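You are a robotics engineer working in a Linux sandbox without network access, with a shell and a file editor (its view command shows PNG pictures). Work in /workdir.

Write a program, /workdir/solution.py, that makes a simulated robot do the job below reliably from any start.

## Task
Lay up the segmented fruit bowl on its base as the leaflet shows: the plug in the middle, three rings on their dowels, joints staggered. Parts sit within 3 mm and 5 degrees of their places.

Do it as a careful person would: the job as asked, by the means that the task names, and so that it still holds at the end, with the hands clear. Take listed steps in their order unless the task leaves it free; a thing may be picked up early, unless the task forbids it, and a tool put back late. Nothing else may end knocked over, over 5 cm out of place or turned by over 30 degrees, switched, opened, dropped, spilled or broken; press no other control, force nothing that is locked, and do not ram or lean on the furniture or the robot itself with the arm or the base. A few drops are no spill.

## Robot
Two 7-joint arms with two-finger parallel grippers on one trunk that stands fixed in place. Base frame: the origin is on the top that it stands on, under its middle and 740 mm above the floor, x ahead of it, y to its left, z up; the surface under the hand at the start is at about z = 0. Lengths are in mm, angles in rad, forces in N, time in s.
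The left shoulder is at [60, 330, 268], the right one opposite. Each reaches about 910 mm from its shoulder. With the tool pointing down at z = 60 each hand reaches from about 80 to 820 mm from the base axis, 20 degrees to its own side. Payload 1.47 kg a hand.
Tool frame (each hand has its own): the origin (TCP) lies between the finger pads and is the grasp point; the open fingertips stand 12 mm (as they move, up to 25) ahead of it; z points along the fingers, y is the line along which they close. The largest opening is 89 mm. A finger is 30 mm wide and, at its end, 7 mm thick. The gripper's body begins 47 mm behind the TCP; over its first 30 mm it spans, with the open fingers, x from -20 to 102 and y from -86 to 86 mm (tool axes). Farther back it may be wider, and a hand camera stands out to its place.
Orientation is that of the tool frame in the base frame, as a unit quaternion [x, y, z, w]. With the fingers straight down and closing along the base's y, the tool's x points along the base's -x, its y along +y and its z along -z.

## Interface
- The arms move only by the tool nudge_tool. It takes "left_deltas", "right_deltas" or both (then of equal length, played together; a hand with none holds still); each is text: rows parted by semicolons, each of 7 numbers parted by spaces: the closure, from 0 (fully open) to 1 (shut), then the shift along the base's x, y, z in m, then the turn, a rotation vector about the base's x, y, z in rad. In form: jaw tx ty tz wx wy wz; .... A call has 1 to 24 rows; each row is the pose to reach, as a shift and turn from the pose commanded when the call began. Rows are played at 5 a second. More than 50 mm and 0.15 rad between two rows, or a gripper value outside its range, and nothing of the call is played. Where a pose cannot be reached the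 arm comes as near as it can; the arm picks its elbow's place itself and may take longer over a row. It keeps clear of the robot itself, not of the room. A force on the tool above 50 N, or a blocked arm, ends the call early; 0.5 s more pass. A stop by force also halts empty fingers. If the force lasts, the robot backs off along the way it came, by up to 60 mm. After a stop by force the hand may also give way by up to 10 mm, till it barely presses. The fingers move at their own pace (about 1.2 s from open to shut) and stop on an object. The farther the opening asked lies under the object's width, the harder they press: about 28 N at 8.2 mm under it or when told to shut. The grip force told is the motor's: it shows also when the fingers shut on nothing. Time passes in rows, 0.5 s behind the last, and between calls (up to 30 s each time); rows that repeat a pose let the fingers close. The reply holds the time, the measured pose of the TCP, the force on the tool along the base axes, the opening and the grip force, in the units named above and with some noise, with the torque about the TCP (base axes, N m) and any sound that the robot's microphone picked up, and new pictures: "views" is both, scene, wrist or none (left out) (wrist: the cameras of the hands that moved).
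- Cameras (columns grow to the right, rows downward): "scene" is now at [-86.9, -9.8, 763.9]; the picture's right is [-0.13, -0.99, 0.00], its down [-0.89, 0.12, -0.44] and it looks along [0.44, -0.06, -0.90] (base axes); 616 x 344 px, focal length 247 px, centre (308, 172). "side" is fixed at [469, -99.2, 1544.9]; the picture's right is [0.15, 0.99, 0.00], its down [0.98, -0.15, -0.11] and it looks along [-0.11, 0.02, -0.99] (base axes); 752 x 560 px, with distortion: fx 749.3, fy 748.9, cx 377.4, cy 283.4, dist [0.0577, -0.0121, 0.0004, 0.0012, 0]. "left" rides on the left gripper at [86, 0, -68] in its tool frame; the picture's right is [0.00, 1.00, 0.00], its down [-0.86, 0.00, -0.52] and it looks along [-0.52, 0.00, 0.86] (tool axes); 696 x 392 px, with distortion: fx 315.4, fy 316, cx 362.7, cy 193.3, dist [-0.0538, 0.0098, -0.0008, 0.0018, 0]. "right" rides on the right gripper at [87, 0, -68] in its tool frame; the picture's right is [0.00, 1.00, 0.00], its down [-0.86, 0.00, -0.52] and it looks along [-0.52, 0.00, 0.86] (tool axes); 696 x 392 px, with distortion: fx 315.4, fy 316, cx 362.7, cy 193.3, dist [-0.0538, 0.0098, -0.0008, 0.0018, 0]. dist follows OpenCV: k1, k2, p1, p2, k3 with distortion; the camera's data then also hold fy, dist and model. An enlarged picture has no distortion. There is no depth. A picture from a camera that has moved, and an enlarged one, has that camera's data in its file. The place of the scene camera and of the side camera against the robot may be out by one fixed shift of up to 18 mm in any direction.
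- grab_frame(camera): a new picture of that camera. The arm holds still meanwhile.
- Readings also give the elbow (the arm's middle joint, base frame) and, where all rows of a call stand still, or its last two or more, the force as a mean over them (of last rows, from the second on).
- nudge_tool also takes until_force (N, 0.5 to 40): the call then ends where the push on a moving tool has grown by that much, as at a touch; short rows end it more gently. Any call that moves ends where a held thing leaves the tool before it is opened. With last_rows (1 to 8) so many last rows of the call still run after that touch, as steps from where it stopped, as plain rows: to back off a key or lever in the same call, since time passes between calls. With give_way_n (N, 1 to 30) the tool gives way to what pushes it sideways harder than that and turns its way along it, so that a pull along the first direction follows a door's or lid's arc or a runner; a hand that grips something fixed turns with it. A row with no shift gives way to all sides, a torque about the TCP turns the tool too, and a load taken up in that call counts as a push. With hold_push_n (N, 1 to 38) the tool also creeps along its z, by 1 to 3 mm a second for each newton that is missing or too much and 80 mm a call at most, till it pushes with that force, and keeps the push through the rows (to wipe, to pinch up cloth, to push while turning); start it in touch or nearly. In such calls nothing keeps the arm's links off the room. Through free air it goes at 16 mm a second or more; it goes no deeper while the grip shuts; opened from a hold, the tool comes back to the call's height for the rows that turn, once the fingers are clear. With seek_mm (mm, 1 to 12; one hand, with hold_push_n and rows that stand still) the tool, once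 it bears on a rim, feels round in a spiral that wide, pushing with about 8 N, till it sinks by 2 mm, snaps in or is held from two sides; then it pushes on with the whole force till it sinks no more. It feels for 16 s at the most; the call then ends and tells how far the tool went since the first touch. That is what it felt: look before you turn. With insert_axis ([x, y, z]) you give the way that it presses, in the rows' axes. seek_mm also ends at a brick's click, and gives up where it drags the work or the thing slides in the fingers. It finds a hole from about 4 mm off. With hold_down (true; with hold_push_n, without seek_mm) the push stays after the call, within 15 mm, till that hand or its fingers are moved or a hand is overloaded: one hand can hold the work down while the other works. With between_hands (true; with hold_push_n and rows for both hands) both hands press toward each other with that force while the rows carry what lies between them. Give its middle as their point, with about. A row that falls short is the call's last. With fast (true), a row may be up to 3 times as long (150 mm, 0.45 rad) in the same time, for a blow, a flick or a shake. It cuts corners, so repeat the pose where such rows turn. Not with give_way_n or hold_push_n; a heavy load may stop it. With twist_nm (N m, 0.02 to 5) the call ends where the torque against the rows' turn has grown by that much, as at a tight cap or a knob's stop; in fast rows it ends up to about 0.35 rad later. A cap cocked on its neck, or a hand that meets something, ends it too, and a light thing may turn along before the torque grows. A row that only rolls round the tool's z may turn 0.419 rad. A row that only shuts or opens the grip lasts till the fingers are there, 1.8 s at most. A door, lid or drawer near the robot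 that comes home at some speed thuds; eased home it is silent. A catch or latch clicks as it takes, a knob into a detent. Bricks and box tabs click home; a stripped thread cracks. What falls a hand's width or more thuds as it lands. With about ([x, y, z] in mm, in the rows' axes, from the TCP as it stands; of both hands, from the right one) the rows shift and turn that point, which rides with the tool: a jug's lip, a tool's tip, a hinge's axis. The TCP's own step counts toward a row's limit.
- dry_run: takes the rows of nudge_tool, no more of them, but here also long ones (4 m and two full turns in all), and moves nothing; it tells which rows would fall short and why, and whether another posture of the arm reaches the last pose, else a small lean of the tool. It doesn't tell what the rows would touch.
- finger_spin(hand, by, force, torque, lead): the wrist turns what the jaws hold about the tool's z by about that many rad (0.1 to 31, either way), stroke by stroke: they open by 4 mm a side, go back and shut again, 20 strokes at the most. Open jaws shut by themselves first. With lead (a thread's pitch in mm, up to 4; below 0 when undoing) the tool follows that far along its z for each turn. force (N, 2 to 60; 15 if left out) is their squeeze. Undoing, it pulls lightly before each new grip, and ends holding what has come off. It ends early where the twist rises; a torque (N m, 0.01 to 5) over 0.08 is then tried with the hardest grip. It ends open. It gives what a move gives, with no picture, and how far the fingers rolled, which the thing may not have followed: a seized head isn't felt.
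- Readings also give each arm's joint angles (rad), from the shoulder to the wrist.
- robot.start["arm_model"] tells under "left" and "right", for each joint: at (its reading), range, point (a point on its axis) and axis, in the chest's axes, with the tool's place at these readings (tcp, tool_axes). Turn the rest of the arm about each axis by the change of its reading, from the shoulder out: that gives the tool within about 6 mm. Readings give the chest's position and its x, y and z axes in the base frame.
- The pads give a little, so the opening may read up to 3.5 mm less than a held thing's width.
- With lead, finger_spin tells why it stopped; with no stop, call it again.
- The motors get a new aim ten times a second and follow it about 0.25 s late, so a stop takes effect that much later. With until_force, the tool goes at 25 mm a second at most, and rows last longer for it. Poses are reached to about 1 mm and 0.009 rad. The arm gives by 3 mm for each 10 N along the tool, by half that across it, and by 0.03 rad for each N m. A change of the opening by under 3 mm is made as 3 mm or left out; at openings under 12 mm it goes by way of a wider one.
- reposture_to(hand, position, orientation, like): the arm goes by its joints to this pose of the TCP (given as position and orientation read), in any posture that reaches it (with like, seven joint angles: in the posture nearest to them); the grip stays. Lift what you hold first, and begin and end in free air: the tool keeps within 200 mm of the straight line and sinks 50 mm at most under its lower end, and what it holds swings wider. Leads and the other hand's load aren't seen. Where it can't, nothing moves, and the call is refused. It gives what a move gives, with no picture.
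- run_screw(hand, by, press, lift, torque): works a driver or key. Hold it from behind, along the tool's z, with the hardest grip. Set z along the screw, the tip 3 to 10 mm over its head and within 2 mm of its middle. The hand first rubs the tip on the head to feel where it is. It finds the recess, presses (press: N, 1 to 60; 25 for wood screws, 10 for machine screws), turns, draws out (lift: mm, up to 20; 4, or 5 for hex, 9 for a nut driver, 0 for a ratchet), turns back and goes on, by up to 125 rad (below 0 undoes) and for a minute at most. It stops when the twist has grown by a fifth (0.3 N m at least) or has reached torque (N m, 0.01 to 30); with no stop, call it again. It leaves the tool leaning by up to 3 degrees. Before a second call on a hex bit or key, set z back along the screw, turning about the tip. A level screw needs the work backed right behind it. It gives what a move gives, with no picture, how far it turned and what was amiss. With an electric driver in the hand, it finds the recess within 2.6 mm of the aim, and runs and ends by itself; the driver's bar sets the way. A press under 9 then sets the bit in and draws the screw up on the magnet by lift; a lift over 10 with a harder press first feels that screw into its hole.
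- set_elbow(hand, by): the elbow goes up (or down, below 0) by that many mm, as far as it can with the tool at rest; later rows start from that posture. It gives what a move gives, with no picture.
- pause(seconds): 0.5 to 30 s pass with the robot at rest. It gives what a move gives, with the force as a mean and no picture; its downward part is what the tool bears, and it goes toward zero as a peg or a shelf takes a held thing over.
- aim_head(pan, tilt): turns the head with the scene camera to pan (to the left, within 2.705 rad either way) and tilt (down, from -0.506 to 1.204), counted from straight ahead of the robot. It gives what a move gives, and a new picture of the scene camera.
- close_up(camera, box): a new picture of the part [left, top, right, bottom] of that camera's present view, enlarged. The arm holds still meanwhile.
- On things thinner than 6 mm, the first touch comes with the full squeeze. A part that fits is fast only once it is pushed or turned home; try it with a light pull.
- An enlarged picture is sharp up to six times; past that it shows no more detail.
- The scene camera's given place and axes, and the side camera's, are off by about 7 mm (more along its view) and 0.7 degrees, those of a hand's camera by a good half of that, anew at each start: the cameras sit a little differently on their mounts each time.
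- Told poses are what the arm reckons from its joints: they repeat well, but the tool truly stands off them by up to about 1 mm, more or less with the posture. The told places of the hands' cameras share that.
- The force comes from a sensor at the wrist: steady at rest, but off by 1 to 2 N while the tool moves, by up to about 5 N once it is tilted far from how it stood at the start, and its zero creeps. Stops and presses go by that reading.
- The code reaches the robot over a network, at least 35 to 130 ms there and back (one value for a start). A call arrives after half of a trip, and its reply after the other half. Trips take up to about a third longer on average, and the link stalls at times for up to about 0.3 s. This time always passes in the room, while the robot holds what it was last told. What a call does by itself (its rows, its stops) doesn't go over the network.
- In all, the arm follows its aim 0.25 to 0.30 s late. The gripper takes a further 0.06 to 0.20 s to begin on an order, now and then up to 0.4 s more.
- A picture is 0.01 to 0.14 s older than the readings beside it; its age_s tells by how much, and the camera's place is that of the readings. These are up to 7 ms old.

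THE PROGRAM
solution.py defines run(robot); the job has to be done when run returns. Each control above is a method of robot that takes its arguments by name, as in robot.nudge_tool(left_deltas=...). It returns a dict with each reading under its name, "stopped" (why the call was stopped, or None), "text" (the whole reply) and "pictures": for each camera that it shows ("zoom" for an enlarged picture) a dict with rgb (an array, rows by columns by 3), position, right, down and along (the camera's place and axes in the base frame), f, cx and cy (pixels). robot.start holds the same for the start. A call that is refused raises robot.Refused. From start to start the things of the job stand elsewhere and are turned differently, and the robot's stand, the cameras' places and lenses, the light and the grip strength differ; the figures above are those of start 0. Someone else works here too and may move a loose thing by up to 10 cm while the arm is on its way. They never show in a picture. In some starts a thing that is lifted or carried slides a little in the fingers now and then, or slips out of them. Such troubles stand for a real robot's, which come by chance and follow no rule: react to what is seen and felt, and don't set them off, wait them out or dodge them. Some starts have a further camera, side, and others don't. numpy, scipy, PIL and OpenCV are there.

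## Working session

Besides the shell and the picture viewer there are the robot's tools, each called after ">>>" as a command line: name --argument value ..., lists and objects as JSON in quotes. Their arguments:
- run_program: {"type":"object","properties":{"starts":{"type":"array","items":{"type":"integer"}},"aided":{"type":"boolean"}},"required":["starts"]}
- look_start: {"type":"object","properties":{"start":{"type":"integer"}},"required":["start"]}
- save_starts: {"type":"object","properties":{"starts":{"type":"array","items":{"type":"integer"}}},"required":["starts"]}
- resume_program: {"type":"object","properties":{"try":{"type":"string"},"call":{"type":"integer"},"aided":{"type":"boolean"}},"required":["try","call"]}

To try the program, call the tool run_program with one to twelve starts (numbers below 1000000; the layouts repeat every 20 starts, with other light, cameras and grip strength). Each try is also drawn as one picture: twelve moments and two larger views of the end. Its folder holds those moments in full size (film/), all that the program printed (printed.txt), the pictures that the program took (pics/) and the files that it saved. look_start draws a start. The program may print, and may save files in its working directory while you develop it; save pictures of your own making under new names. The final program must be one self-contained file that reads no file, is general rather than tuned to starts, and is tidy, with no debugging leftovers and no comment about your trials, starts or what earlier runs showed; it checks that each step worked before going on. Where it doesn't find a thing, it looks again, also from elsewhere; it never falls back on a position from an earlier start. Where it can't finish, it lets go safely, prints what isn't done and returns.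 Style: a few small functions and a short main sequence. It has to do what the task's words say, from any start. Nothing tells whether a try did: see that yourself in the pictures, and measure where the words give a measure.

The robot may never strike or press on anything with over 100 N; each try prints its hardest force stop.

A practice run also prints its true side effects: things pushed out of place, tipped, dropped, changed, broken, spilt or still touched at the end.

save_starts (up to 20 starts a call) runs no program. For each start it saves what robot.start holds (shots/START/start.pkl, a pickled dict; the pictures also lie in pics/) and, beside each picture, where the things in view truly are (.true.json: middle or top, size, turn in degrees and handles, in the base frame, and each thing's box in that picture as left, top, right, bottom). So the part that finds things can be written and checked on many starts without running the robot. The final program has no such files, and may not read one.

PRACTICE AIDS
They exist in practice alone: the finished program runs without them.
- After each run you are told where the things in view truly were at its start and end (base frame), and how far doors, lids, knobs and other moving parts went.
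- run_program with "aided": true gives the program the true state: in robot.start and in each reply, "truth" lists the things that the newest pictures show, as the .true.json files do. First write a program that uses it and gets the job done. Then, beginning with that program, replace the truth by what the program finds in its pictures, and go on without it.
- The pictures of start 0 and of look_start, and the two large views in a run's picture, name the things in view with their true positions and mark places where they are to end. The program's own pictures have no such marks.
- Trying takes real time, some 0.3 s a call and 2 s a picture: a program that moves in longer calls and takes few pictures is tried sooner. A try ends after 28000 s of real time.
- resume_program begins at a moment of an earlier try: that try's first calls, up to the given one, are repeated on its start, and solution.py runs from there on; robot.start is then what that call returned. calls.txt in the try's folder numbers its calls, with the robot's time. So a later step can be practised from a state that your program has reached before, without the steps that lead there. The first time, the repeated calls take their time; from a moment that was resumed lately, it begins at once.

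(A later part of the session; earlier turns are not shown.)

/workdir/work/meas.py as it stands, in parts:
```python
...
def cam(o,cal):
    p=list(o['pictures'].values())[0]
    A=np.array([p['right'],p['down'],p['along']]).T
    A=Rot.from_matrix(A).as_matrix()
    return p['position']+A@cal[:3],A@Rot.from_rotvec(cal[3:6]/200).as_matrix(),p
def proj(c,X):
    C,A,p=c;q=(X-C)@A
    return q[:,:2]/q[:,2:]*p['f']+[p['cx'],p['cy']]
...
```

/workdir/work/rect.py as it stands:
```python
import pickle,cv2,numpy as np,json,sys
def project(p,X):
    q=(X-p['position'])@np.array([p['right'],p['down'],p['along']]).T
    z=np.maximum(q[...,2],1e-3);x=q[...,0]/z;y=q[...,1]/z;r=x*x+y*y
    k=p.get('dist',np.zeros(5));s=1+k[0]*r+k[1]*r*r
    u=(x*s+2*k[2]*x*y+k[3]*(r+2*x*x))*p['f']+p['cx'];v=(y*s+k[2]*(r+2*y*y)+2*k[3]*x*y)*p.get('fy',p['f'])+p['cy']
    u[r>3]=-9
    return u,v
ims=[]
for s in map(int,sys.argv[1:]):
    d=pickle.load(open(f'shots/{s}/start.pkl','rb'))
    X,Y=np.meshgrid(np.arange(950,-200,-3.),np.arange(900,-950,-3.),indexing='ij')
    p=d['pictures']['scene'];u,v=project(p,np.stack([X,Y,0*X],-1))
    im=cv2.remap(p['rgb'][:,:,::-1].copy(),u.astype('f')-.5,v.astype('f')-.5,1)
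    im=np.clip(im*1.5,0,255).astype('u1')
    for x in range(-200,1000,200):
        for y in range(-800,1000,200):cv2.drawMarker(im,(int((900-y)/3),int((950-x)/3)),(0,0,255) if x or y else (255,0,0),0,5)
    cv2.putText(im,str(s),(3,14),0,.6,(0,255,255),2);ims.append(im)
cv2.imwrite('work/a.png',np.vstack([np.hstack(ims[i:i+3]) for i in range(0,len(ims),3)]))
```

View /workdir/work/w.png

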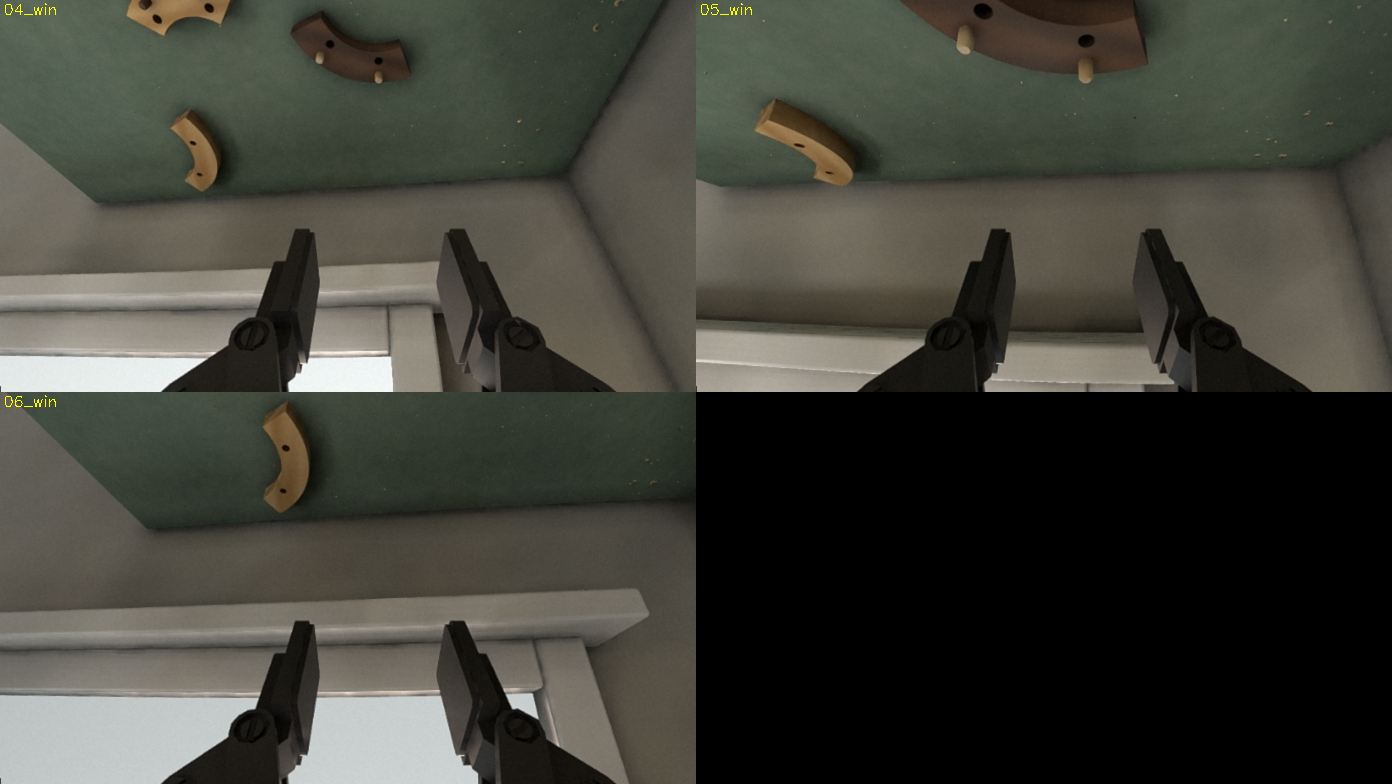

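```bash
cd /workdir; cat > work/x.py <<'E'
import pickle,cv2,numpy as np
np.set_printoptions(precision=1,suppress=True)
d=pickle.load(open('runs/006_start1/data.pkl','rb'))
def ray(p,px):
    K=np.array([[p['f'],0,p['cx']],[0,p.get('fy',p['f']),p['cy']],[0,0,1]])
    n=cv2.undistortPoints(np.array([[px]],float),K,p.get('dist',np.zeros(5)))[0,0]
    v=n[0]*p['right']+n[1]*p['down']+p['along'];return p['position'],v/np.linalg.norm(v)
def P(i):return list(d[i][1]['pictures'].values())[0]
def tri(obs):
    M=np.zeros((3,3));b=np.zeros(3)
    for p,px in obs:
        C,v=ray(p,px);N=np.eye(3)-np.outer(v,v);M+=N;b+=N@C
    return np.linalg.solve(M,b)
def back(p,px,z=0):
    C,v=ray(p,px);return C+v*(z-C[2])/v[2]
print('sill',tri([(P(6),(641,197)),(P(0),(445.2,219.6))]),tri([(P(6),(649,221)),(P(0),(445.2,230.8))]),tri([(P(4),(433,305)),(P(6),(584,247))]))
print('mat',back(P(4),(97,203)),back(P(4),(567,176)),back(P(4),(665,5)),back(P(6),(148,137)))
s=pickle.load(open('shots/0/start.pkl','rb'))['pictures']
print('leaflet0',back(s['left'],(184,183)),back(s['left'],(456,182)), tri([(s['side'],(276,518)),(s['scene'],(238,30))]))
print(tri([(s['left'],(184,183)),(s['side'],(283,416))]))
d3=[back(s['side'],px,265) for px in[(276,518),(523,482)]];print(d3)
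E
python3 work/x.py
```

```text
sill [ 544.3 -710.8  184.8] [ 541.2 -709.3  211.9] [ 508.4 -763.1  209.9]
mat [ -61.6 -796.5    0. ] [ 756.9 -796.4    0. ] [ 750.9 -538.     0. ] [ -67.7 -798.3    0. ]
leaflet0 [ 541.4 -305.     0. ] [538.2 118.7   0. ] [613.1 -93.3 382.5]
[ 543.9 -305.6   -2.6]
[array([ 694.3, -302.1,  265. ]), array([696.6, 111.2, 265. ])]
```

```bash
cd /workdir; cat > work/col.py <<'E'
import pickle,cv2,numpy as np,json
exec(open('work/rect.py').read().split('ims=[]')[0])
np.set_printoptions(precision=2,suppress=True,linewidth=170)
S={'small':(45,80),'medium':(60,96),'large':(76,108)}
out={}
mats=[]
for s in range(20):
    d=pickle.load(open(f'shots/{s}/start.pkl','rb'))
    for c in('left','right','scene'):
        p=d['pictures'][c];im=cv2.GaussianBlur(p['rgb'].astype('f'),(0,0),1)+2
        L=np.log(im);F=np.dstack([L[...,0]-L[...,1],L[...,1]-L[...,2],L[...,1]])
        m=F[...,0]<-.12
        ref=np.median(F[m],0);mats.append(np.r_[ref,m.mean()])
        out.setdefault('mat',[]).extend((F[m]-ref)[::500])
        if c=='scene':continue
        for t in json.load(open(f'shots/{s}/pics/000_{c}.true.json'))['things']:
            k=t['name'].split()[0];a=np.radians(t['yaw'])
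            if k in S:
                r,R=S[k];o=np.array(t['centre'][:2])-(R+r*.7071)/2*np.array([np.cos(a),np.sin(a)])
                b=a+np.radians([-8,0,8]);X=np.c_[o[0]+(r+R)/2*np.cos(b),o[1]+(r+R)/2*np.sin(b),[20]*3]
            elif k=='yew':X=np.array([t['centre'][:2]+[20.]])
            elif k=='bowl':X=np.array([[t['centre'][0]-84,t['centre'][1]+y,10] for y in(-150,-60,60,150)])
            else: continue
            u,v=project(p,X)
            for uu,vv in zip(u,v):
                if 2<uu<690 and 2<vv<250:out.setdefault(k,[]).append(F[int(vv),int(uu)]-ref)
print('ref',np.percentile(mats,[0,10,50,90,100],axis=0).T)
for k,v in out.items():print(k,len(v));print(np.percentile(v,[2,10,25,50,75,90,98],axis=0).T)
E
python3 work/col.py; cat > work/x.py <<'E'
exec(open('work/meas.py').read().split("if __name__")[0])
cal=np.array([-0.31,-3.12,-6.39,-0.02,0.3,0.14]);o=d[8][1]
c=cam(o,cal)
for z in (30,32,34,36): print(z,proj(c,np.array([[350.08-76,-92.9,z]])))
for r in (50,55,60,65): print(r,proj(c,np.array([[350.08-r,-92.9,0],[350.08-r,-92.9,8]])).ravel())
im=c[2]['rgb'];print([(v,int(im[v,345,1])) for v in range(16,56,2)])
E
python3 work/x.py
```

```text
ref [[ nan  nan  nan  nan  nan]
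 [ nan  nan  nan  nan  nan]
 [ nan  nan  nan  nan  nan]
 [0.   0.02 0.2  0.4  0.48]]
mat 6424
[[-0.04 -0.02 -0.01 -0.    0.01  0.02  0.03]
 [-0.03 -0.02 -0.01  0.    0.01  0.02  0.05]
 [-0.53 -0.29 -0.13 -0.    0.11  0.2   0.34]]
small 139
[[nan nan nan nan nan nan nan]
 [nan nan nan nan nan nan nan]
 [nan nan nan nan nan nan nan]]
medium 248
[[nan nan nan nan nan nan nan]
 [nan nan nan nan nan nan nan]
 [nan nan nan nan nan nan nan]]
large 186
[[nan nan nan nan nan nan nan]
 [nan nan nan nan nan nan nan]
 [nan nan nan nan nan nan nan]]
bowl 153
[[nan nan nan nan nan nan nan]
 [nan nan nan nan nan nan nan]
 [nan nan nan nan nan nan nan]]
yew 11
[[ 0.42  0.62  0.65  0.66  0.69  0.69  0.7 ]
 [ 0.19  0.2   0.27  0.36  0.4   0.42  0.42]
 [-0.34 -0.32 -0.23 -0.03  0.11  0.43  0.49]]
30 [[346.    41.66]]
32 [[345.99  46.43]]
34 [[345.98  51.23]]
36 [[345.97  56.06]]
50 [346.03  18.6  346.    35.14]
55 [346.04  10.55 346.01  27.28]
60 [346.06   2.24 346.03  19.14]
65 [346.07  -6.36 346.04  10.73]
[(16, 48), (18, 46), (20, 38), (22, 12), (24, 13), (26, 15), (28, 16), (30, 14), (32, 17), (34, 16), (36, 19), (38, 13), (40, 8), (42, 5), (44, 6), (46, 7), (48, 19), (50, 90), (52, 94), (54, 96)]
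numpy/_core/fromnumeric.py:3860: RuntimeWarning: Mean of empty slice.
  return _methods._mean(a, axis=axis, dtype=dtype,
numpy/_core/_methods.py:136: RuntimeWarning: invalid value encountered in divide
  ret = um.true_divide(
```

```bash
cd /workdir; python3 - <<'E'
s=open('work/col.py').read()
s=s.replace("m=F[...,0]<-.12","g=(F[...,2]>3.2)&(F[...,2]<5.3);a0=np.percentile(F[...,0][g],6);m=g&(F[...,0]<a0+.06)")
s=s.replace("if c=='scene':continue","if c=='scene':\n            w=(F[...,2]>4.9)&(F[...,2]<5.45)&(abs(F[...,1]-ref[1])<.2)&(F[...,0]-ref[0]>.1);out.setdefault('white',[]).extend((F[w]-ref)[::500]);continue")
open('work/col.py','w').write(s)
E
python3 work/col.py
```

```text
ref [[-0.21 -0.17 -0.13 -0.09 -0.03]
 [ 0.09  0.15  0.2   0.24  0.3 ]
 [ 4.05  4.26  4.45  4.63  4.82]
 [ 0.16  0.19  0.36  0.44  0.48]]
mat 10395
[[-0.04 -0.02 -0.01  0.    0.01  0.02  0.04]
 [-0.04 -0.02 -0.01  0.    0.01  0.02  0.05]
 [-0.56 -0.3  -0.14 -0.    0.1   0.19  0.31]]
small 139
[[ 0.34  0.36  0.37  0.4   0.41  0.42  0.43]
 [ 0.19  0.22  0.23  0.27  0.3   0.31  0.31]
 [-0.22  0.07  0.18  0.28  0.34  0.46  0.59]]
medium 248
[[ 0.34  0.36  0.38  0.4   0.42  0.43  0.45]
 [-0.02  0.01  0.02  0.04  0.06  0.08  0.1 ]
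 [-0.87 -0.67 -0.57 -0.46 -0.36 -0.29 -0.22]]
large 186
[[0.34 0.36 0.37 0.38 0.4  0.41 0.42]
 [0.2  0.22 0.24 0.26 0.29 0.31 0.32]
 [0.13 0.19 0.25 0.32 0.37 0.43 0.55]]
bowl 153
[[ 0.12  0.14  0.15  0.16  0.18  0.23  0.37]
 [-0.14 -0.13 -0.13 -0.12 -0.09 -0.01  0.28]
 [-0.    0.17  0.37  0.55  0.64  0.7   0.76]]
white 2098
[[ 0.11  0.13  0.14  0.15  0.17  0.21  0.3 ]
 [-0.19 -0.18 -0.17 -0.15 -0.13 -0.08  0.09]
 [ 0.29  0.47  0.58  0.72  0.87  0.99  1.14]]
yew 11
[[ 0.4   0.58  0.64  0.66  0.68  0.69  0.69]
 [ 0.19  0.2   0.27  0.36  0.4   0.41  0.42]
 [-0.34 -0.31 -0.22 -0.08 -0.03  0.17  0.38]]
```

```bash
cd /workdir; cat > work/p1_shapes.py <<'E'
"""Lay up the segmented fruit bowl: the plug, then three staggered rings on their dowels.

Lengths are in mm and angles in degrees, except joint angles (rad). A pose is a 4 x 4 matrix in
the base frame. The "hand frame" is the tool frame turned half round its y, so that its z is up
when the fingers point down; the hand's camera then sits on its -x side.
"""
import functools
import itertools
from collections import namedtuple

import cv2
import numpy as np
from scipy import ndimage
from scipy.optimize import least_squares
from scipy.spatial.transform import Rotation

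MAT, BIRCH, WALNUT, YEW, PAPER, UNKNOWN = range(6)
# holes and dowels: (radius, angle to either side); seat: height, and turn of the first seat
Kind = namedtuple("Kind", "wood inner outer height holes dowels seat turn count")
KINDS = {
    "base": Kind(BIRCH, 0, 75.6, 52, None, (56, 30), 0, 0, 1),
    "plug": Kind(YEW, 0, 15, 25, None, None, 40, 0, 1),
    "small": Kind(BIRCH, 45, 80, 20, (56, 30), (70, 22.5), 52, 0, 4),
    "medium": Kind(WALNUT, 60, 96, 20, (70, 22.5), (86, 22.5), 72, 45, 4),
    "large": Kind(BIRCH, 76, 108, 20, (86, 22.5), None, 92, 0, 4),
}
ORDER = ("plug", "small", "medium", "large")
DOWEL_RADIUS, DOWEL_HEIGHT, HOLE_RADIUS, SOCKET_RADIUS, JOINT_GAP = 4, 12, 4.4, 15.2, 0.4
STAND_RADIUS, STAND_HEIGHT = 55, 34
LEAFLET_WIDTH, LEAFLET_DEPTH, LEAFLET_HEIGHT, LEAFLET_RUN = 420, 195, 265, 140
FLIP = np.diag([-1.0, 1.0, -1.0, 1.0])
inv = np.linalg.inv
norm = np.linalg.norm


class Stuck(Exception):
    """The job cannot go on."""


# ---------------------------------------------------------------- geometry

def pose(x=0.0, y=0.0, z=0.0, yaw=0.0, pitch=0.0, roll=0.0):
    matrix = np.eye(4)
    matrix[:3, :3] = Rotation.from_euler("ZYX", [yaw, pitch, roll], degrees=True).as_matrix()
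    matrix[:3, 3] = x, y, z
    return matrix


def numbers(matrix):
    """The six numbers that pose() takes."""
    return np.r_[matrix[:3, 3], Rotation.from_matrix(matrix[:3, :3]).as_euler("ZYX", degrees=True)]


def twist(vector):
    """Pose from a shift and a rotation vector."""
    matrix = np.eye(4)
    matrix[:3, :3] = cv2.Rodrigues(np.radians(vector[3:6], dtype=float))[0]
    matrix[:3, 3] = vector[:3]
    return matrix


def offset(start, end):
    """Shift and rotation vector, in the base's axes, from one pose to another."""
    turn = Rotation.from_matrix(end[:3, :3] @ start[:3, :3].T).as_rotvec(degrees=True)
    return np.r_[end[:3, 3] - start[:3, 3], turn]


def moved(matrix, points):
    return points @ matrix[:3, :3].T + matrix[:3, 3]


def polar(radius, angle, z=0.0):
    angle = np.radians(angle)
    return np.stack(np.broadcast_arrays(radius * np.cos(angle), radius * np.sin(angle), z), -1)


def bearing(vector):
    return np.degrees(np.arctan2(vector[1], vector[0]))


def lattice(*axes):
    return np.array(list(itertools.product(*axes)), float)


def arc(centre, radius, start, end, spacing=2.5):
    """Points and tangents along a level arc."""
    count = max(5, int(np.radians(end - start) * radius / spacing))
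    angles = start + (np.arange(count) + 0.5) / count * (end - start)
    return np.hstack([centre + polar(radius, angles), polar(1, angles + 90)])


def line(start, end, spacing=2.0):
    """Points and tangents along a straight edge."""
    length = norm(end - start)
    shares = np.linspace(0, 1, max(3, int(length / spacing)) + 2)[1:-1, None]
    return np.hstack([start + shares * (end - start), 0 * shares + (end - start) / length])


def peg_outline(foot, radius, height, chamfer, eye):
    """What outlines an upright, chamfered cylinder seen from eye."""
    near = bearing(eye - foot)
    top = np.array([0, 0, height - chamfer])
    sides = [foot + polar(radius, near + side) for side in (-85, 85)]
    return [arc(foot, radius, near - 70, near + 70, 1.5),
            arc(foot + top, radius, near + 100, near + 260, 1.5),
            *(line(side, side + top, 1.5) for side in sides)]


class Thing:
    """The base, the plug or a segment. Its frame lies on its underside, on the bowl's axis."""

    def __init__(self, name, where):
        self.name, self.kind, self.pose = name, KINDS[name], where
        kind = self.kind
        self.pivot = np.array([(kind.inner + kind.outer) / 2 if kind.inner else 0, 0, kind.height / 2])
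        quarters = (0, 90, 180, 270) if name == "base" else (0,)
        self.dowels = [polar(kind.dowels[0], quarter + side * kind.dowels[1], kind.height)
                       for quarter in quarters for side in (-1, 1)] if kind.dowels else []

    @property
    def middle(self):
        return moved(self.pose, self.pivot)

    def distance(self, points):
        """Signed distance of points from the thing; it errs on the near side."""
        kind = self.kind
        x, y, z = np.moveaxis((points - self.pose[:3, 3]) @ self.pose[:3, :3], -1, 0)
        radius, y, x = np.hypot(x, y), abs(y), x if kind.inner else abs(x)
        gap = np.maximum(radius - kind.outer, abs(z - kind.height / 2) - kind.height / 2)
        if kind.inner:
            gap = np.maximum(gap, np.maximum(kind.inner - radius, (y - x) * 0.707 + JOINT_GAP))
        if self.name == "base":
            gap = np.maximum(gap, np.minimum(STAND_HEIGHT - z, radius - STAND_RADIUS))
            x, y = np.maximum(x, y), np.minimum(x, y)
        if kind.dowels:
            foot = self.dowels[1]
            gap = np.minimum(gap, np.maximum(np.hypot(x - foot[0], y - foot[1]) - DOWEL_RADIUS,
                                             abs(z - foot[2]) - DOWEL_HEIGHT))
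        return gap

    def edges(self, eye):
        """Points and tangents of the edges that may show from eye, in the base frame."""
        kind, eye = self.kind, moved(inv(self.pose), eye)
        top = np.array([0, 0, kind.height])
        found = [edge for foot in self.dowels
                 for edge in peg_outline(foot, DOWEL_RADIUS, DOWEL_HEIGHT, 1.5, eye)]
        if self.name == "base":
            found += [arc(top, kind.outer, 0, 360), arc(top, SOCKET_RADIUS, 0, 360)]
        elif self.name == "plug":
            found += peg_outline(np.array([0, 0, 1.0]), kind.outer, kind.height - 1, 1, eye)
        else:
            for face in (0 * top, top):
                found += [arc(face, radius, -43, 43) for radius in (kind.inner, kind.outer)]
                for side in (-1, 1):
                    back = face + polar(JOINT_GAP, -45 * side)
                    found.append(line(back + polar(kind.inner, 45 * side), back + polar(kind.outer, 45 * side)))
            found += [arc(top + polar(kind.holes[0], side * kind.holes[1]), HOLE_RADIUS, 0, 360, 1.5)
                      for side in (-1, 1)]
        found = np.vstack(found)
        return moved(self.pose, found[:, :3]), found[:, 3:] @ self.pose[:3, :3].T

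    def hull(self):
        """Points on the rims of its top and underside, and on its dowels."""
        kind = self.kind
        angles = np.linspace(-45, 45, 19) if kind.inner else np.arange(0, 360, 15)
        floor = STAND_HEIGHT if self.name == "base" else 0
        rims = [polar(radius, angles, z) for radius in (kind.inner, (kind.inner + kind.outer) / 2, kind.outer)
                for z in (floor, kind.height)]
        return moved(self.pose, np.vstack(rims + [foot + [0, 0, DOWEL_HEIGHT] for foot in self.dowels]))


class Leaflet:
    """The leaning leaflet. Its frame lies in the middle of its front edge, x to its back."""

    def __init__(self, where, width=LEAFLET_WIDTH):
        self.pose, self.width = where, width

    def distance(self, points):
        x, y, z = np.moveaxis(moved(inv(self.pose), points), -1, 0)
        face = (z * LEAFLET_RUN - x * LEAFLET_HEIGHT) / np.hypot(LEAFLET_RUN, LEAFLET_HEIGHT)
        return np.max([face, abs(y) - self.width / 2, z - LEAFLET_HEIGHT, x - LEAFLET_DEPTH], 0)

    def hull(self):
        sides = (-self.width / 2, self.width / 2)
        return moved(self.pose, np.vstack([lattice((0, LEAFLET_DEPTH), sides, (0,)),
                                           lattice((LEAFLET_RUN, LEAFLET_DEPTH), sides, (LEAFLET_HEIGHT,))]))


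def tip_reach(opening):
    """How far the fingertips stand ahead of the TCP: the fingers swing on 55 mm links."""
    return np.sqrt(55 ** 2 - (opening / 2 - 9) ** 2) - 29.9


def finger_thickness(height):
    return np.interp(height, (0, 10, 11, 38, 42, 73, 80, 104), (7, 7, 13.5, 13.5, 17, 48, 48, 28))


class Fingers:
    """The two fingers, as what they hide from the hand's camera."""

    def __init__(self, where, opening):
        self.pose, self.opening = where, opening

    def distance(self, points):
        x, y, z = np.moveaxis(moved(inv(self.pose), points), -1, 0)
        out, height = abs(y) - self.opening / 2, z + tip_reach(self.opening)
        return np.max([abs(x) - 15.5, -out, out - finger_thickness(height), -height], 0)


@functools.cache
def hand_hull(opening):
    """Points on the fingers and, with some room to spare, on the gripper and its camera."""
    heights = np.r_[0:80:5.5, 80:105:12]
    fingers = [(x * (15 if height < 67 else 7), side * (opening / 2 + out), height - tip_reach(opening))
               for height in heights for out in (0, finger_thickness(height))
               for x in (-1, -0.5, 0, 0.5, 1) for side in (-1, 1)]
    body = lattice(np.linspace(-27, 27, 4), np.linspace(-55, 55, 7), (45, 70, 95, 120, 145))
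    camera = lattice((-114, -95, -76), (-16, 0, 16), (62, 82, 104))
    fittings = np.vstack([lattice((58,), (-20, 20), (82, 122)), lattice((0,), (57,), (150, 175))])
    flange = np.vstack([polar(44, np.arange(0, 360, 30), z) for z in (150, 175, 200, 225)])
    return np.vstack([fingers, body, camera, fittings, flange])
E
cat > work/p2_vision.py <<'E'


# ---------------------------------------------------------------- seeing

CELL = 3.0
PLAN_X, PLAN_Y = np.arange(-120, 900, CELL), np.arange(-1000, 1000, CELL)
# log(red / green) and log(green / blue) of each material, less those of the mat
TINTS = np.array([(0, 0), (0.39, 0.27), (0.40, 0.04), (0.66, 0.36), (0.15, -0.14)])
# how far a fit may move a thing along and about its own x, y and z
LYING = (10, 10, 0.01, 0.01, 0.01, 10)
FREE = (10, 10, 10, 5, 5, 10)
Fit = namedtuple("Fit", "pose support count")


class View:
    """A picture with its camera; trim corrects where the camera was told to be."""

    def __init__(self, picture, trim=np.eye(4), fingers=None):
        self.picture, self.fingers = picture, [fingers] if fingers else []
        self.rgb = cv2.GaussianBlur(picture["rgb"].astype(np.float32), (0, 0), 0.7)
        self.told = pose(*picture["position"])
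        axes = np.array([picture["right"], picture["down"], picture["along"]]).T
        self.told[:3, :3] = Rotation.from_matrix(axes).as_matrix()
        self.pose = self.told @ trim
        self.eye = self.pose[:3, 3]

    def project(self, points):
        """Pixel coordinates; far outside the picture for what the lens cannot see."""
        picture = self.picture
        k1, k2, p1, p2, _ = picture.get("dist", np.zeros(5))
        x, y, z = np.moveaxis((points - self.eye) @ self.pose[:3, :3], -1, 0)
        x, y = x / np.maximum(z, 1e-3), y / np.maximum(z, 1e-3)
        square = np.minimum(x * x + y * y, 3)
        gain = 1 + k1 * square + k2 * square ** 2
        column = (x * gain + 2 * p1 * x * y + p2 * (square + 2 * x * x)) * picture["f"]
        row = (y * gain + p1 * (square + 2 * y * y) + 2 * p2 * x * y) * picture.get("fy", picture["f"])
        pixels = np.stack([column + picture["cx"] - 0.5, row + picture["cy"] - 0.5], -1)
        return np.where(square[..., None] < 3, pixels, -1000.0)

    def sample(self, pixels):
        return cv2.remap(self.rgb, pixels.astype(np.float32), None, cv2.INTER_LINEAR,
                         borderMode=cv2.BORDER_REPLICATE)

    def shows(self, points, blockers):
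        """Which points lie in the picture with nothing in front of them."""
        pixels = self.project(points)
        seen = ((pixels > 3) & (pixels < np.array(self.rgb.shape[1::-1]) - 4)).all(-1)
        rays = self.eye - points[seen]
        steps = np.r_[2:12:2, 12:40:3.5, 40:130:6]
        samples = points[seen, None] + steps[:, None] * (rays / norm(rays, axis=1, keepdims=True))[:, None]
        gaps = np.min([blocker.distance(samples) for blocker in blockers + self.fingers], 0)
        seen[seen] = (gaps > np.minimum(0.15 * steps - 0.4, 1.5)).all(1)
        return seen

    @functools.cached_property
    def materials(self):
        """Each pixel's material, told by its tint against the mat, the least red thing in view."""
        logs = np.log(cv2.GaussianBlur(self.rgb, (0, 0), 0.8) + 2)
        tint, light = logs[..., :2] - logs[..., 1:], logs[..., 1]
        usable = (light > 3.2) & (light < 5.3)
        mat = usable & (tint[..., 0] <= np.percentile(tint[usable, 0], 6) + 0.06)
        misses = norm((tint - np.median(tint[mat], 0))[:, :, None] - TINTS, axis=-1)
        light = light - np.median(light[mat])
        labels = misses.argmin(-1).astype(np.uint8)
        labels[(misses.min(-1) > 0.2) | (light < -1.7) | ((labels == PAPER) & (light < 0.1))] = UNKNOWN
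        return labels

    def plan(self, height, blockers=()):
        """The materials on a level plane, as a grid over PLAN_X and PLAN_Y."""
        points = np.stack(np.broadcast_arrays(PLAN_X[:, None], PLAN_Y, height), -1)
        labels = cv2.remap(self.materials, self.project(points).astype(np.float32), None, cv2.INTER_NEAREST,
                           borderValue=UNKNOWN)
        labels[norm(points[..., :2] - self.eye[:2], axis=-1) > 1.9 * (self.eye[2] - height)] = UNKNOWN
        for blocker in blockers:
            rays = blocker.hull() - self.eye
            shadow = self.eye + rays * ((height - self.eye[2]) / np.minimum(rays[:, 2:], -20))
            cells = ((shadow[:, 1::-1] - (PLAN_Y[0], PLAN_X[0])) / CELL).astype(np.int32)
            cv2.fillConvexPoly(labels, cv2.convexHull(cells), UNKNOWN)
        return labels

    def match(self, points, tangents, reach):
        """For each model edge point: the picture's edge across it within reach mm, if any."""
        start = self.project(points)
        along = self.project(points + 0.1 * tangents) - start
        along /= norm(along, axis=1, keepdims=True) + 1e-9
        across = along[:, ::-1] * (-1, 1)
        span = max(2.5, reach * self.picture["f"] / np.median(norm(points - self.eye, axis=1)))
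        steps = np.arange(-round(2 * span) - 1, round(2 * span) + 2) / 2
        grid = start[:, None] + steps[:, None] * across[:, None]
        colours = np.mean([self.sample(grid + shift * along[:, None]) for shift in (-1.2, 0, 1.2)], 0)
        slope = 2 * norm(np.gradient(colours, axis=1), axis=2) / np.sqrt(colours.mean(2) + 10)
        before, here, after = slope[:, :-2], slope[:, 1:-1], slope[:, 2:]
        peaks = np.where((here >= before) & (here >= after) & (here > 0.3), here, 0)
        best = np.arange(len(start)), (np.sqrt(peaks) * np.exp(-(steps[1:-1] / span) ** 2)).argmax(1)
        bend = np.minimum(before[best] - 2 * here[best] + after[best], -1e-6)
        shift = steps[1:-1][best[1]] + 0.5 * np.clip((before[best] - after[best]) / (2 * bend), -1, 1)
        return start + shift[:, None] * across, across, peaks[best] > 0, span


def fit(view, things, freedom, blockers=(), reaches=(8, 6, 4, 2.5, 1.5, 1)):
    """Move things, as one body, till their edges lie on the picture's. Gives the first one's pose."""
    frame = things[0].pose @ pose(*things[0].pivot)
    points, tangents = map(np.vstack, zip(*(thing.edges(view.eye) for thing in things)))
    seen = view.shows(points, [*things, *blockers])
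    if seen.sum() < 25:
        return Fit(things[0].pose, 0.0, 0)
    points, tangents = moved(inv(frame), points[seen]), tangents[seen]
    state, prior = np.zeros(6), np.diag(2.0 / np.square(freedom))

    def placed(vector):
        return moved(frame @ twist(vector), points)

    for reach in reaches:
        targets, across, found, span = view.match(placed(state), tangents, reach)
        for _ in range(3):
            miss, *nudged = [((view.project(placed(state + step)) - targets) * across).sum(1)
                             for step in np.vstack([np.zeros(6), 0.01 * np.eye(6)])]
            slopes = (np.array(nudged) - miss) / 0.01
            weighted = slopes * found / (1 + (4 * miss / span) ** 2)
            state -= np.linalg.solve(weighted @ slopes.T + prior, weighted @ miss + prior @ state)
    support = np.mean(found & (abs(miss) < 0.9))
    return Fit(frame @ twist(state) @ inv(frame) @ things[0].pose, support, len(points))


def plan_offsets(points, yaws):
    """Offsets into a flattened plan of these points, turned by each of the yaws."""
    cells = np.round([moved(pose(yaw=yaw), points)[:, :2] / CELL for yaw in yaws]).astype(int)
    return cells[..., 0] * len(PLAN_Y) + cells[..., 1]


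def plan_means(values, cells, offsets):
    return np.array([values.take(cells[:, None] + row, mode="clip").mean(1) for row in offsets]).T


def plan_point(cell):
    return PLAN_X[cell // len(PLAN_Y)], PLAN_Y[cell % len(PLAN_Y)]


@functools.cache
def stencil(name):
    """Yaws, and for each the plan offsets of a thing's body and of a band round it."""
    thing = Thing(name, np.eye(4))
    steps = np.arange(-126, 127, {"plug": 3, "base": 12}.get(name, 7))
    points = lattice(steps, steps, (0,))
    gap = thing.distance(points + [thing.pivot[0], 0, thing.kind.height - 9.9])
    yaws = np.arange(0, 360, 6) if thing.kind.inner else np.zeros(1)
    return yaws, plan_offsets(points[gap < -1], yaws), plan_offsets(points[(gap > 9) & (gap < 18)], yaws)


def spot(labels, name):
    """Rough poses, with a score, at which such a thing lying on the mat would explain a plan."""
    wood, mat = labels == KINDS[name].wood, labels == MAT
    near = ndimage.maximum_filter(ndimage.minimum_filter(wood, 3), 11)
    near &= ndimage.maximum_filter(mat, 61 if name == "base" else 25)
    if KINDS[name].inner:
        near[::2] = near[:, ::2] = False
    cells = np.flatnonzero(near)
    yaws, body, band = stencil(name)
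    evidence = wood.astype(np.float32) - mat
    inside, around = plan_means(evidence, cells, body), -plan_means(evidence, cells, band)
    scores = np.where((inside > 0.4) & (around > 0.25), 0.6 * inside + 0.4 * around, 0)
    while scores.size and scores.max() > 0.45:
        cell, turn = np.unravel_index(scores.argmax(), scores.shape)
        where = pose(*plan_point(cells[cell]), 0, yaws[turn]) @ pose(-Thing(name, None).pivot[0])
        yield scores.max(), Thing(name, where)
        scores[norm(np.transpose(plan_point(cells)) - plan_point(cells[cell]), axis=1) < 45] = 0


def find_base(view, freedom=LYING):
    """The bare base in this view, or None."""
    for _, base in spot(view.plan(KINDS["base"].height - 7), "base"):
        dowels = np.array(base.dowels) + [0, 0, DOWEL_HEIGHT / 2]
        for freedom_now in (LYING[:5] + (0.01,), freedom):
            turns = [base.pose @ pose(yaw=yaw) for yaw in range(-45, 45, 2)]
            shade = view.sample(view.project(np.array([moved(turn, dowels) for turn in turns]))).sum((1, 2))
            base.pose = turns[shade.argmin()]
            base.pose, support, count = fit(view, [base], freedom_now)
        if support > 0.55 and count > 120:
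            return base
    return None


def find_parts(view, labels, blockers):
    """The plug and the segments that lie on the mat in this view, each with its fit."""
    guesses = []
    for name in ORDER:
        for score, part in spot(labels, name):
            for reaches in ((8, 6, 4), (3, 2, 1.5, 1)):
                part.pose, support, count = fit(view, [part], LYING, blockers, reaches)
            guesses.append((score, support, count, part))
    parts = []
    for score, support, count, part in sorted(guesses, key=lambda guess: -guess[0] - 2 * guess[1]):
        if support > 0.55 and all(norm(part.middle - other.middle) > 30 for other, *_ in parts):
            parts.append((part, score, support, count))
    return parts
E
cat > work/t_vis.py <<'E'
import pickle,json,time,sys
exec(open('work/p1_shapes.py').read()+open('work/p2_vision.py').read())
np.set_printoptions(precision=1,suppress=True,linewidth=170)
def truth(s):
    th={}
    import glob
    for f in glob.glob(f'shots/{s}/pics/*.true.json'):
        for t in json.load(open(f))['things']: th[(t['name'],tuple(t['centre']))]=t
    out=[];leaf=None
    for t in th.values():
        k=t['name'].split()[0];k={'yew':'plug'}.get(k,k)
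        if k=='bowl':leaf=Leaflet(pose(*t['centre'][:2],0,t['yaw']+90)@pose(-92))
        if k not in KINDS:continue
        K=KINDS[k];out.append(Thing(k,pose(*t['centre'][:2],0,t['yaw'])@pose(-(K.outer+K.inner*.7071)/2 if K.inner else 0)))
    return out,leaf
if __name__=='__main__':
  bases={}
  for s in range(20):
    d=pickle.load(open(f'shots/{s}/start.pkl','rb'));T,leaf=truth(s);B={}
    for c in d['pictures']:
        b=find_base(View(d['pictures'][c]));B[c]=b
    print(s,{c:(numbers(b.pose)[[0,1,3]] if b else None) for c,b in B.items()},numbers(leaf.pose)[[0,1,3]])
    for c in ('left','right','scene','side'):
        v=View(d['pictures'][c]);t0=time.time()
        bl=[b for b in [B[c] or B['scene']] if b]
        P=find_parts(v,v.plan(10,bl),bl);msg=[];sh=[]
        for p,sc,su,n in P:
            t=min(T,key=lambda t:norm(t.middle-p.middle));e=offset(t.pose,p.pose)
            bad=t.name!=p.name or norm(t.middle-p.middle)>(14 if c in('left','right') else 45) or (p.name!='plug' and abs(e[5])>5)
            if bad:msg.append(f'BAD {p.name} {p.middle} true {t.name} {t.middle} {e[5]:.0f} sc{sc:.2f} su{su:.2f} n{n}')
            elif norm(t.middle-B[c].middle)<260 if B[c] else False: sh.append(t.middle-p.middle)
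        if sh and c in('side','scene'): bases.setdefault(s,[]).append(np.r_[B[c].middle[:2]+np.mean(sh,0)[:2],numbers(B[c].pose)[3]])
        if msg or s<2:print('   ',c,len(P),'%.1fs'%(time.time()-t0),np.array([p[2]*100 for p in P]).astype(int),msg)
  for s,b in bases.items():print(s,np.array(b).ravel())
  pickle.dump(bases,open('work/bases.pkl','wb'))
E
python3 work/t_vis.py 2>&1 | sed 's/array//g' | cut -c1-260
```

```text
0 {'scene': ([ 357.1, -101.1,    0.4]), 'right': None, 'left': ([355.6, -92.6,   9.2]), 'side': ([361.9, -94.6,   0.2])} [537. -93.   0.]
    left 7 0.6s [89 91 85 87 83 69 61] ['BAD large [ 392.8 -446.8   10. ] true large [ 385.9 -441.4   10. ] 5 sc0.95 su0.70 n225', 'BAD large [552.5 204.6  10. ] true large [583.2 185.5  10. ] -24 sc0.58 su0.62 n241']
    right 4 0.3s [97 94 88 87] []
    scene 16 1.0s [100  94  94  92  93  86  90  91  81  84  73  71  64  60  57  59] ['BAD small [ 562.3 -483.6   10. ] true medium [ 549.4 -480.2   10. ] -3 sc0.75 su0.84 n220', 'BAD small [ 573.  -361.1   10. ] true small [ 553.3 -350.5   10. ] -9 sc0.88 su0.
    side 14 1.1s [96 93 84 82 82 90 76 82 73 73 70 56 55 55] ['BAD small [285.7 317.2  10. ] true small [278.1 316.5  10. ] -6 sc0.69 su0.57 n229', 'BAD large [542.  380.9  10. ] true large [493.4 371.9  10. ] 25 sc0.60 su0.56 n230', 'BAD large [ 405.2 -485.5 
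1 {'scene': ([ 356.2, -193.1,   -0.8]), 'right': ([ 347.5, -190. ,    0.4]), 'left': ([ 353.4, -190.1,   -0.1]), 'side': ([ 359.3, -205.5,   -0. ])} [ 517.2 -249.4    4. ]
    left 3 0.4s [87 85 83] []
    right 5 0.3s [87 85 87 70 78] ['BAD medium [448.9   8.7  10. ] true medium [455.7  13.8  10. ] -5 sc0.81 su0.71 n192', 'BAD large [345.8 -53.2  10. ] true large [344.5 -16.4  10. ] -25 sc0.49 su0.79 n89']
    scene 12 0.7s [92 94 96 88 93 88 84 81 75 58 64 55] ['BAD large [334.9  18.6  10. ] true large [344.5 -16.4  10. ] 23 sc0.53 su0.64 n234', 'BAD large [643.9 157.6  10. ] true large [579.6 165.3  10. ] 33 sc0.53 su0.56 n236']
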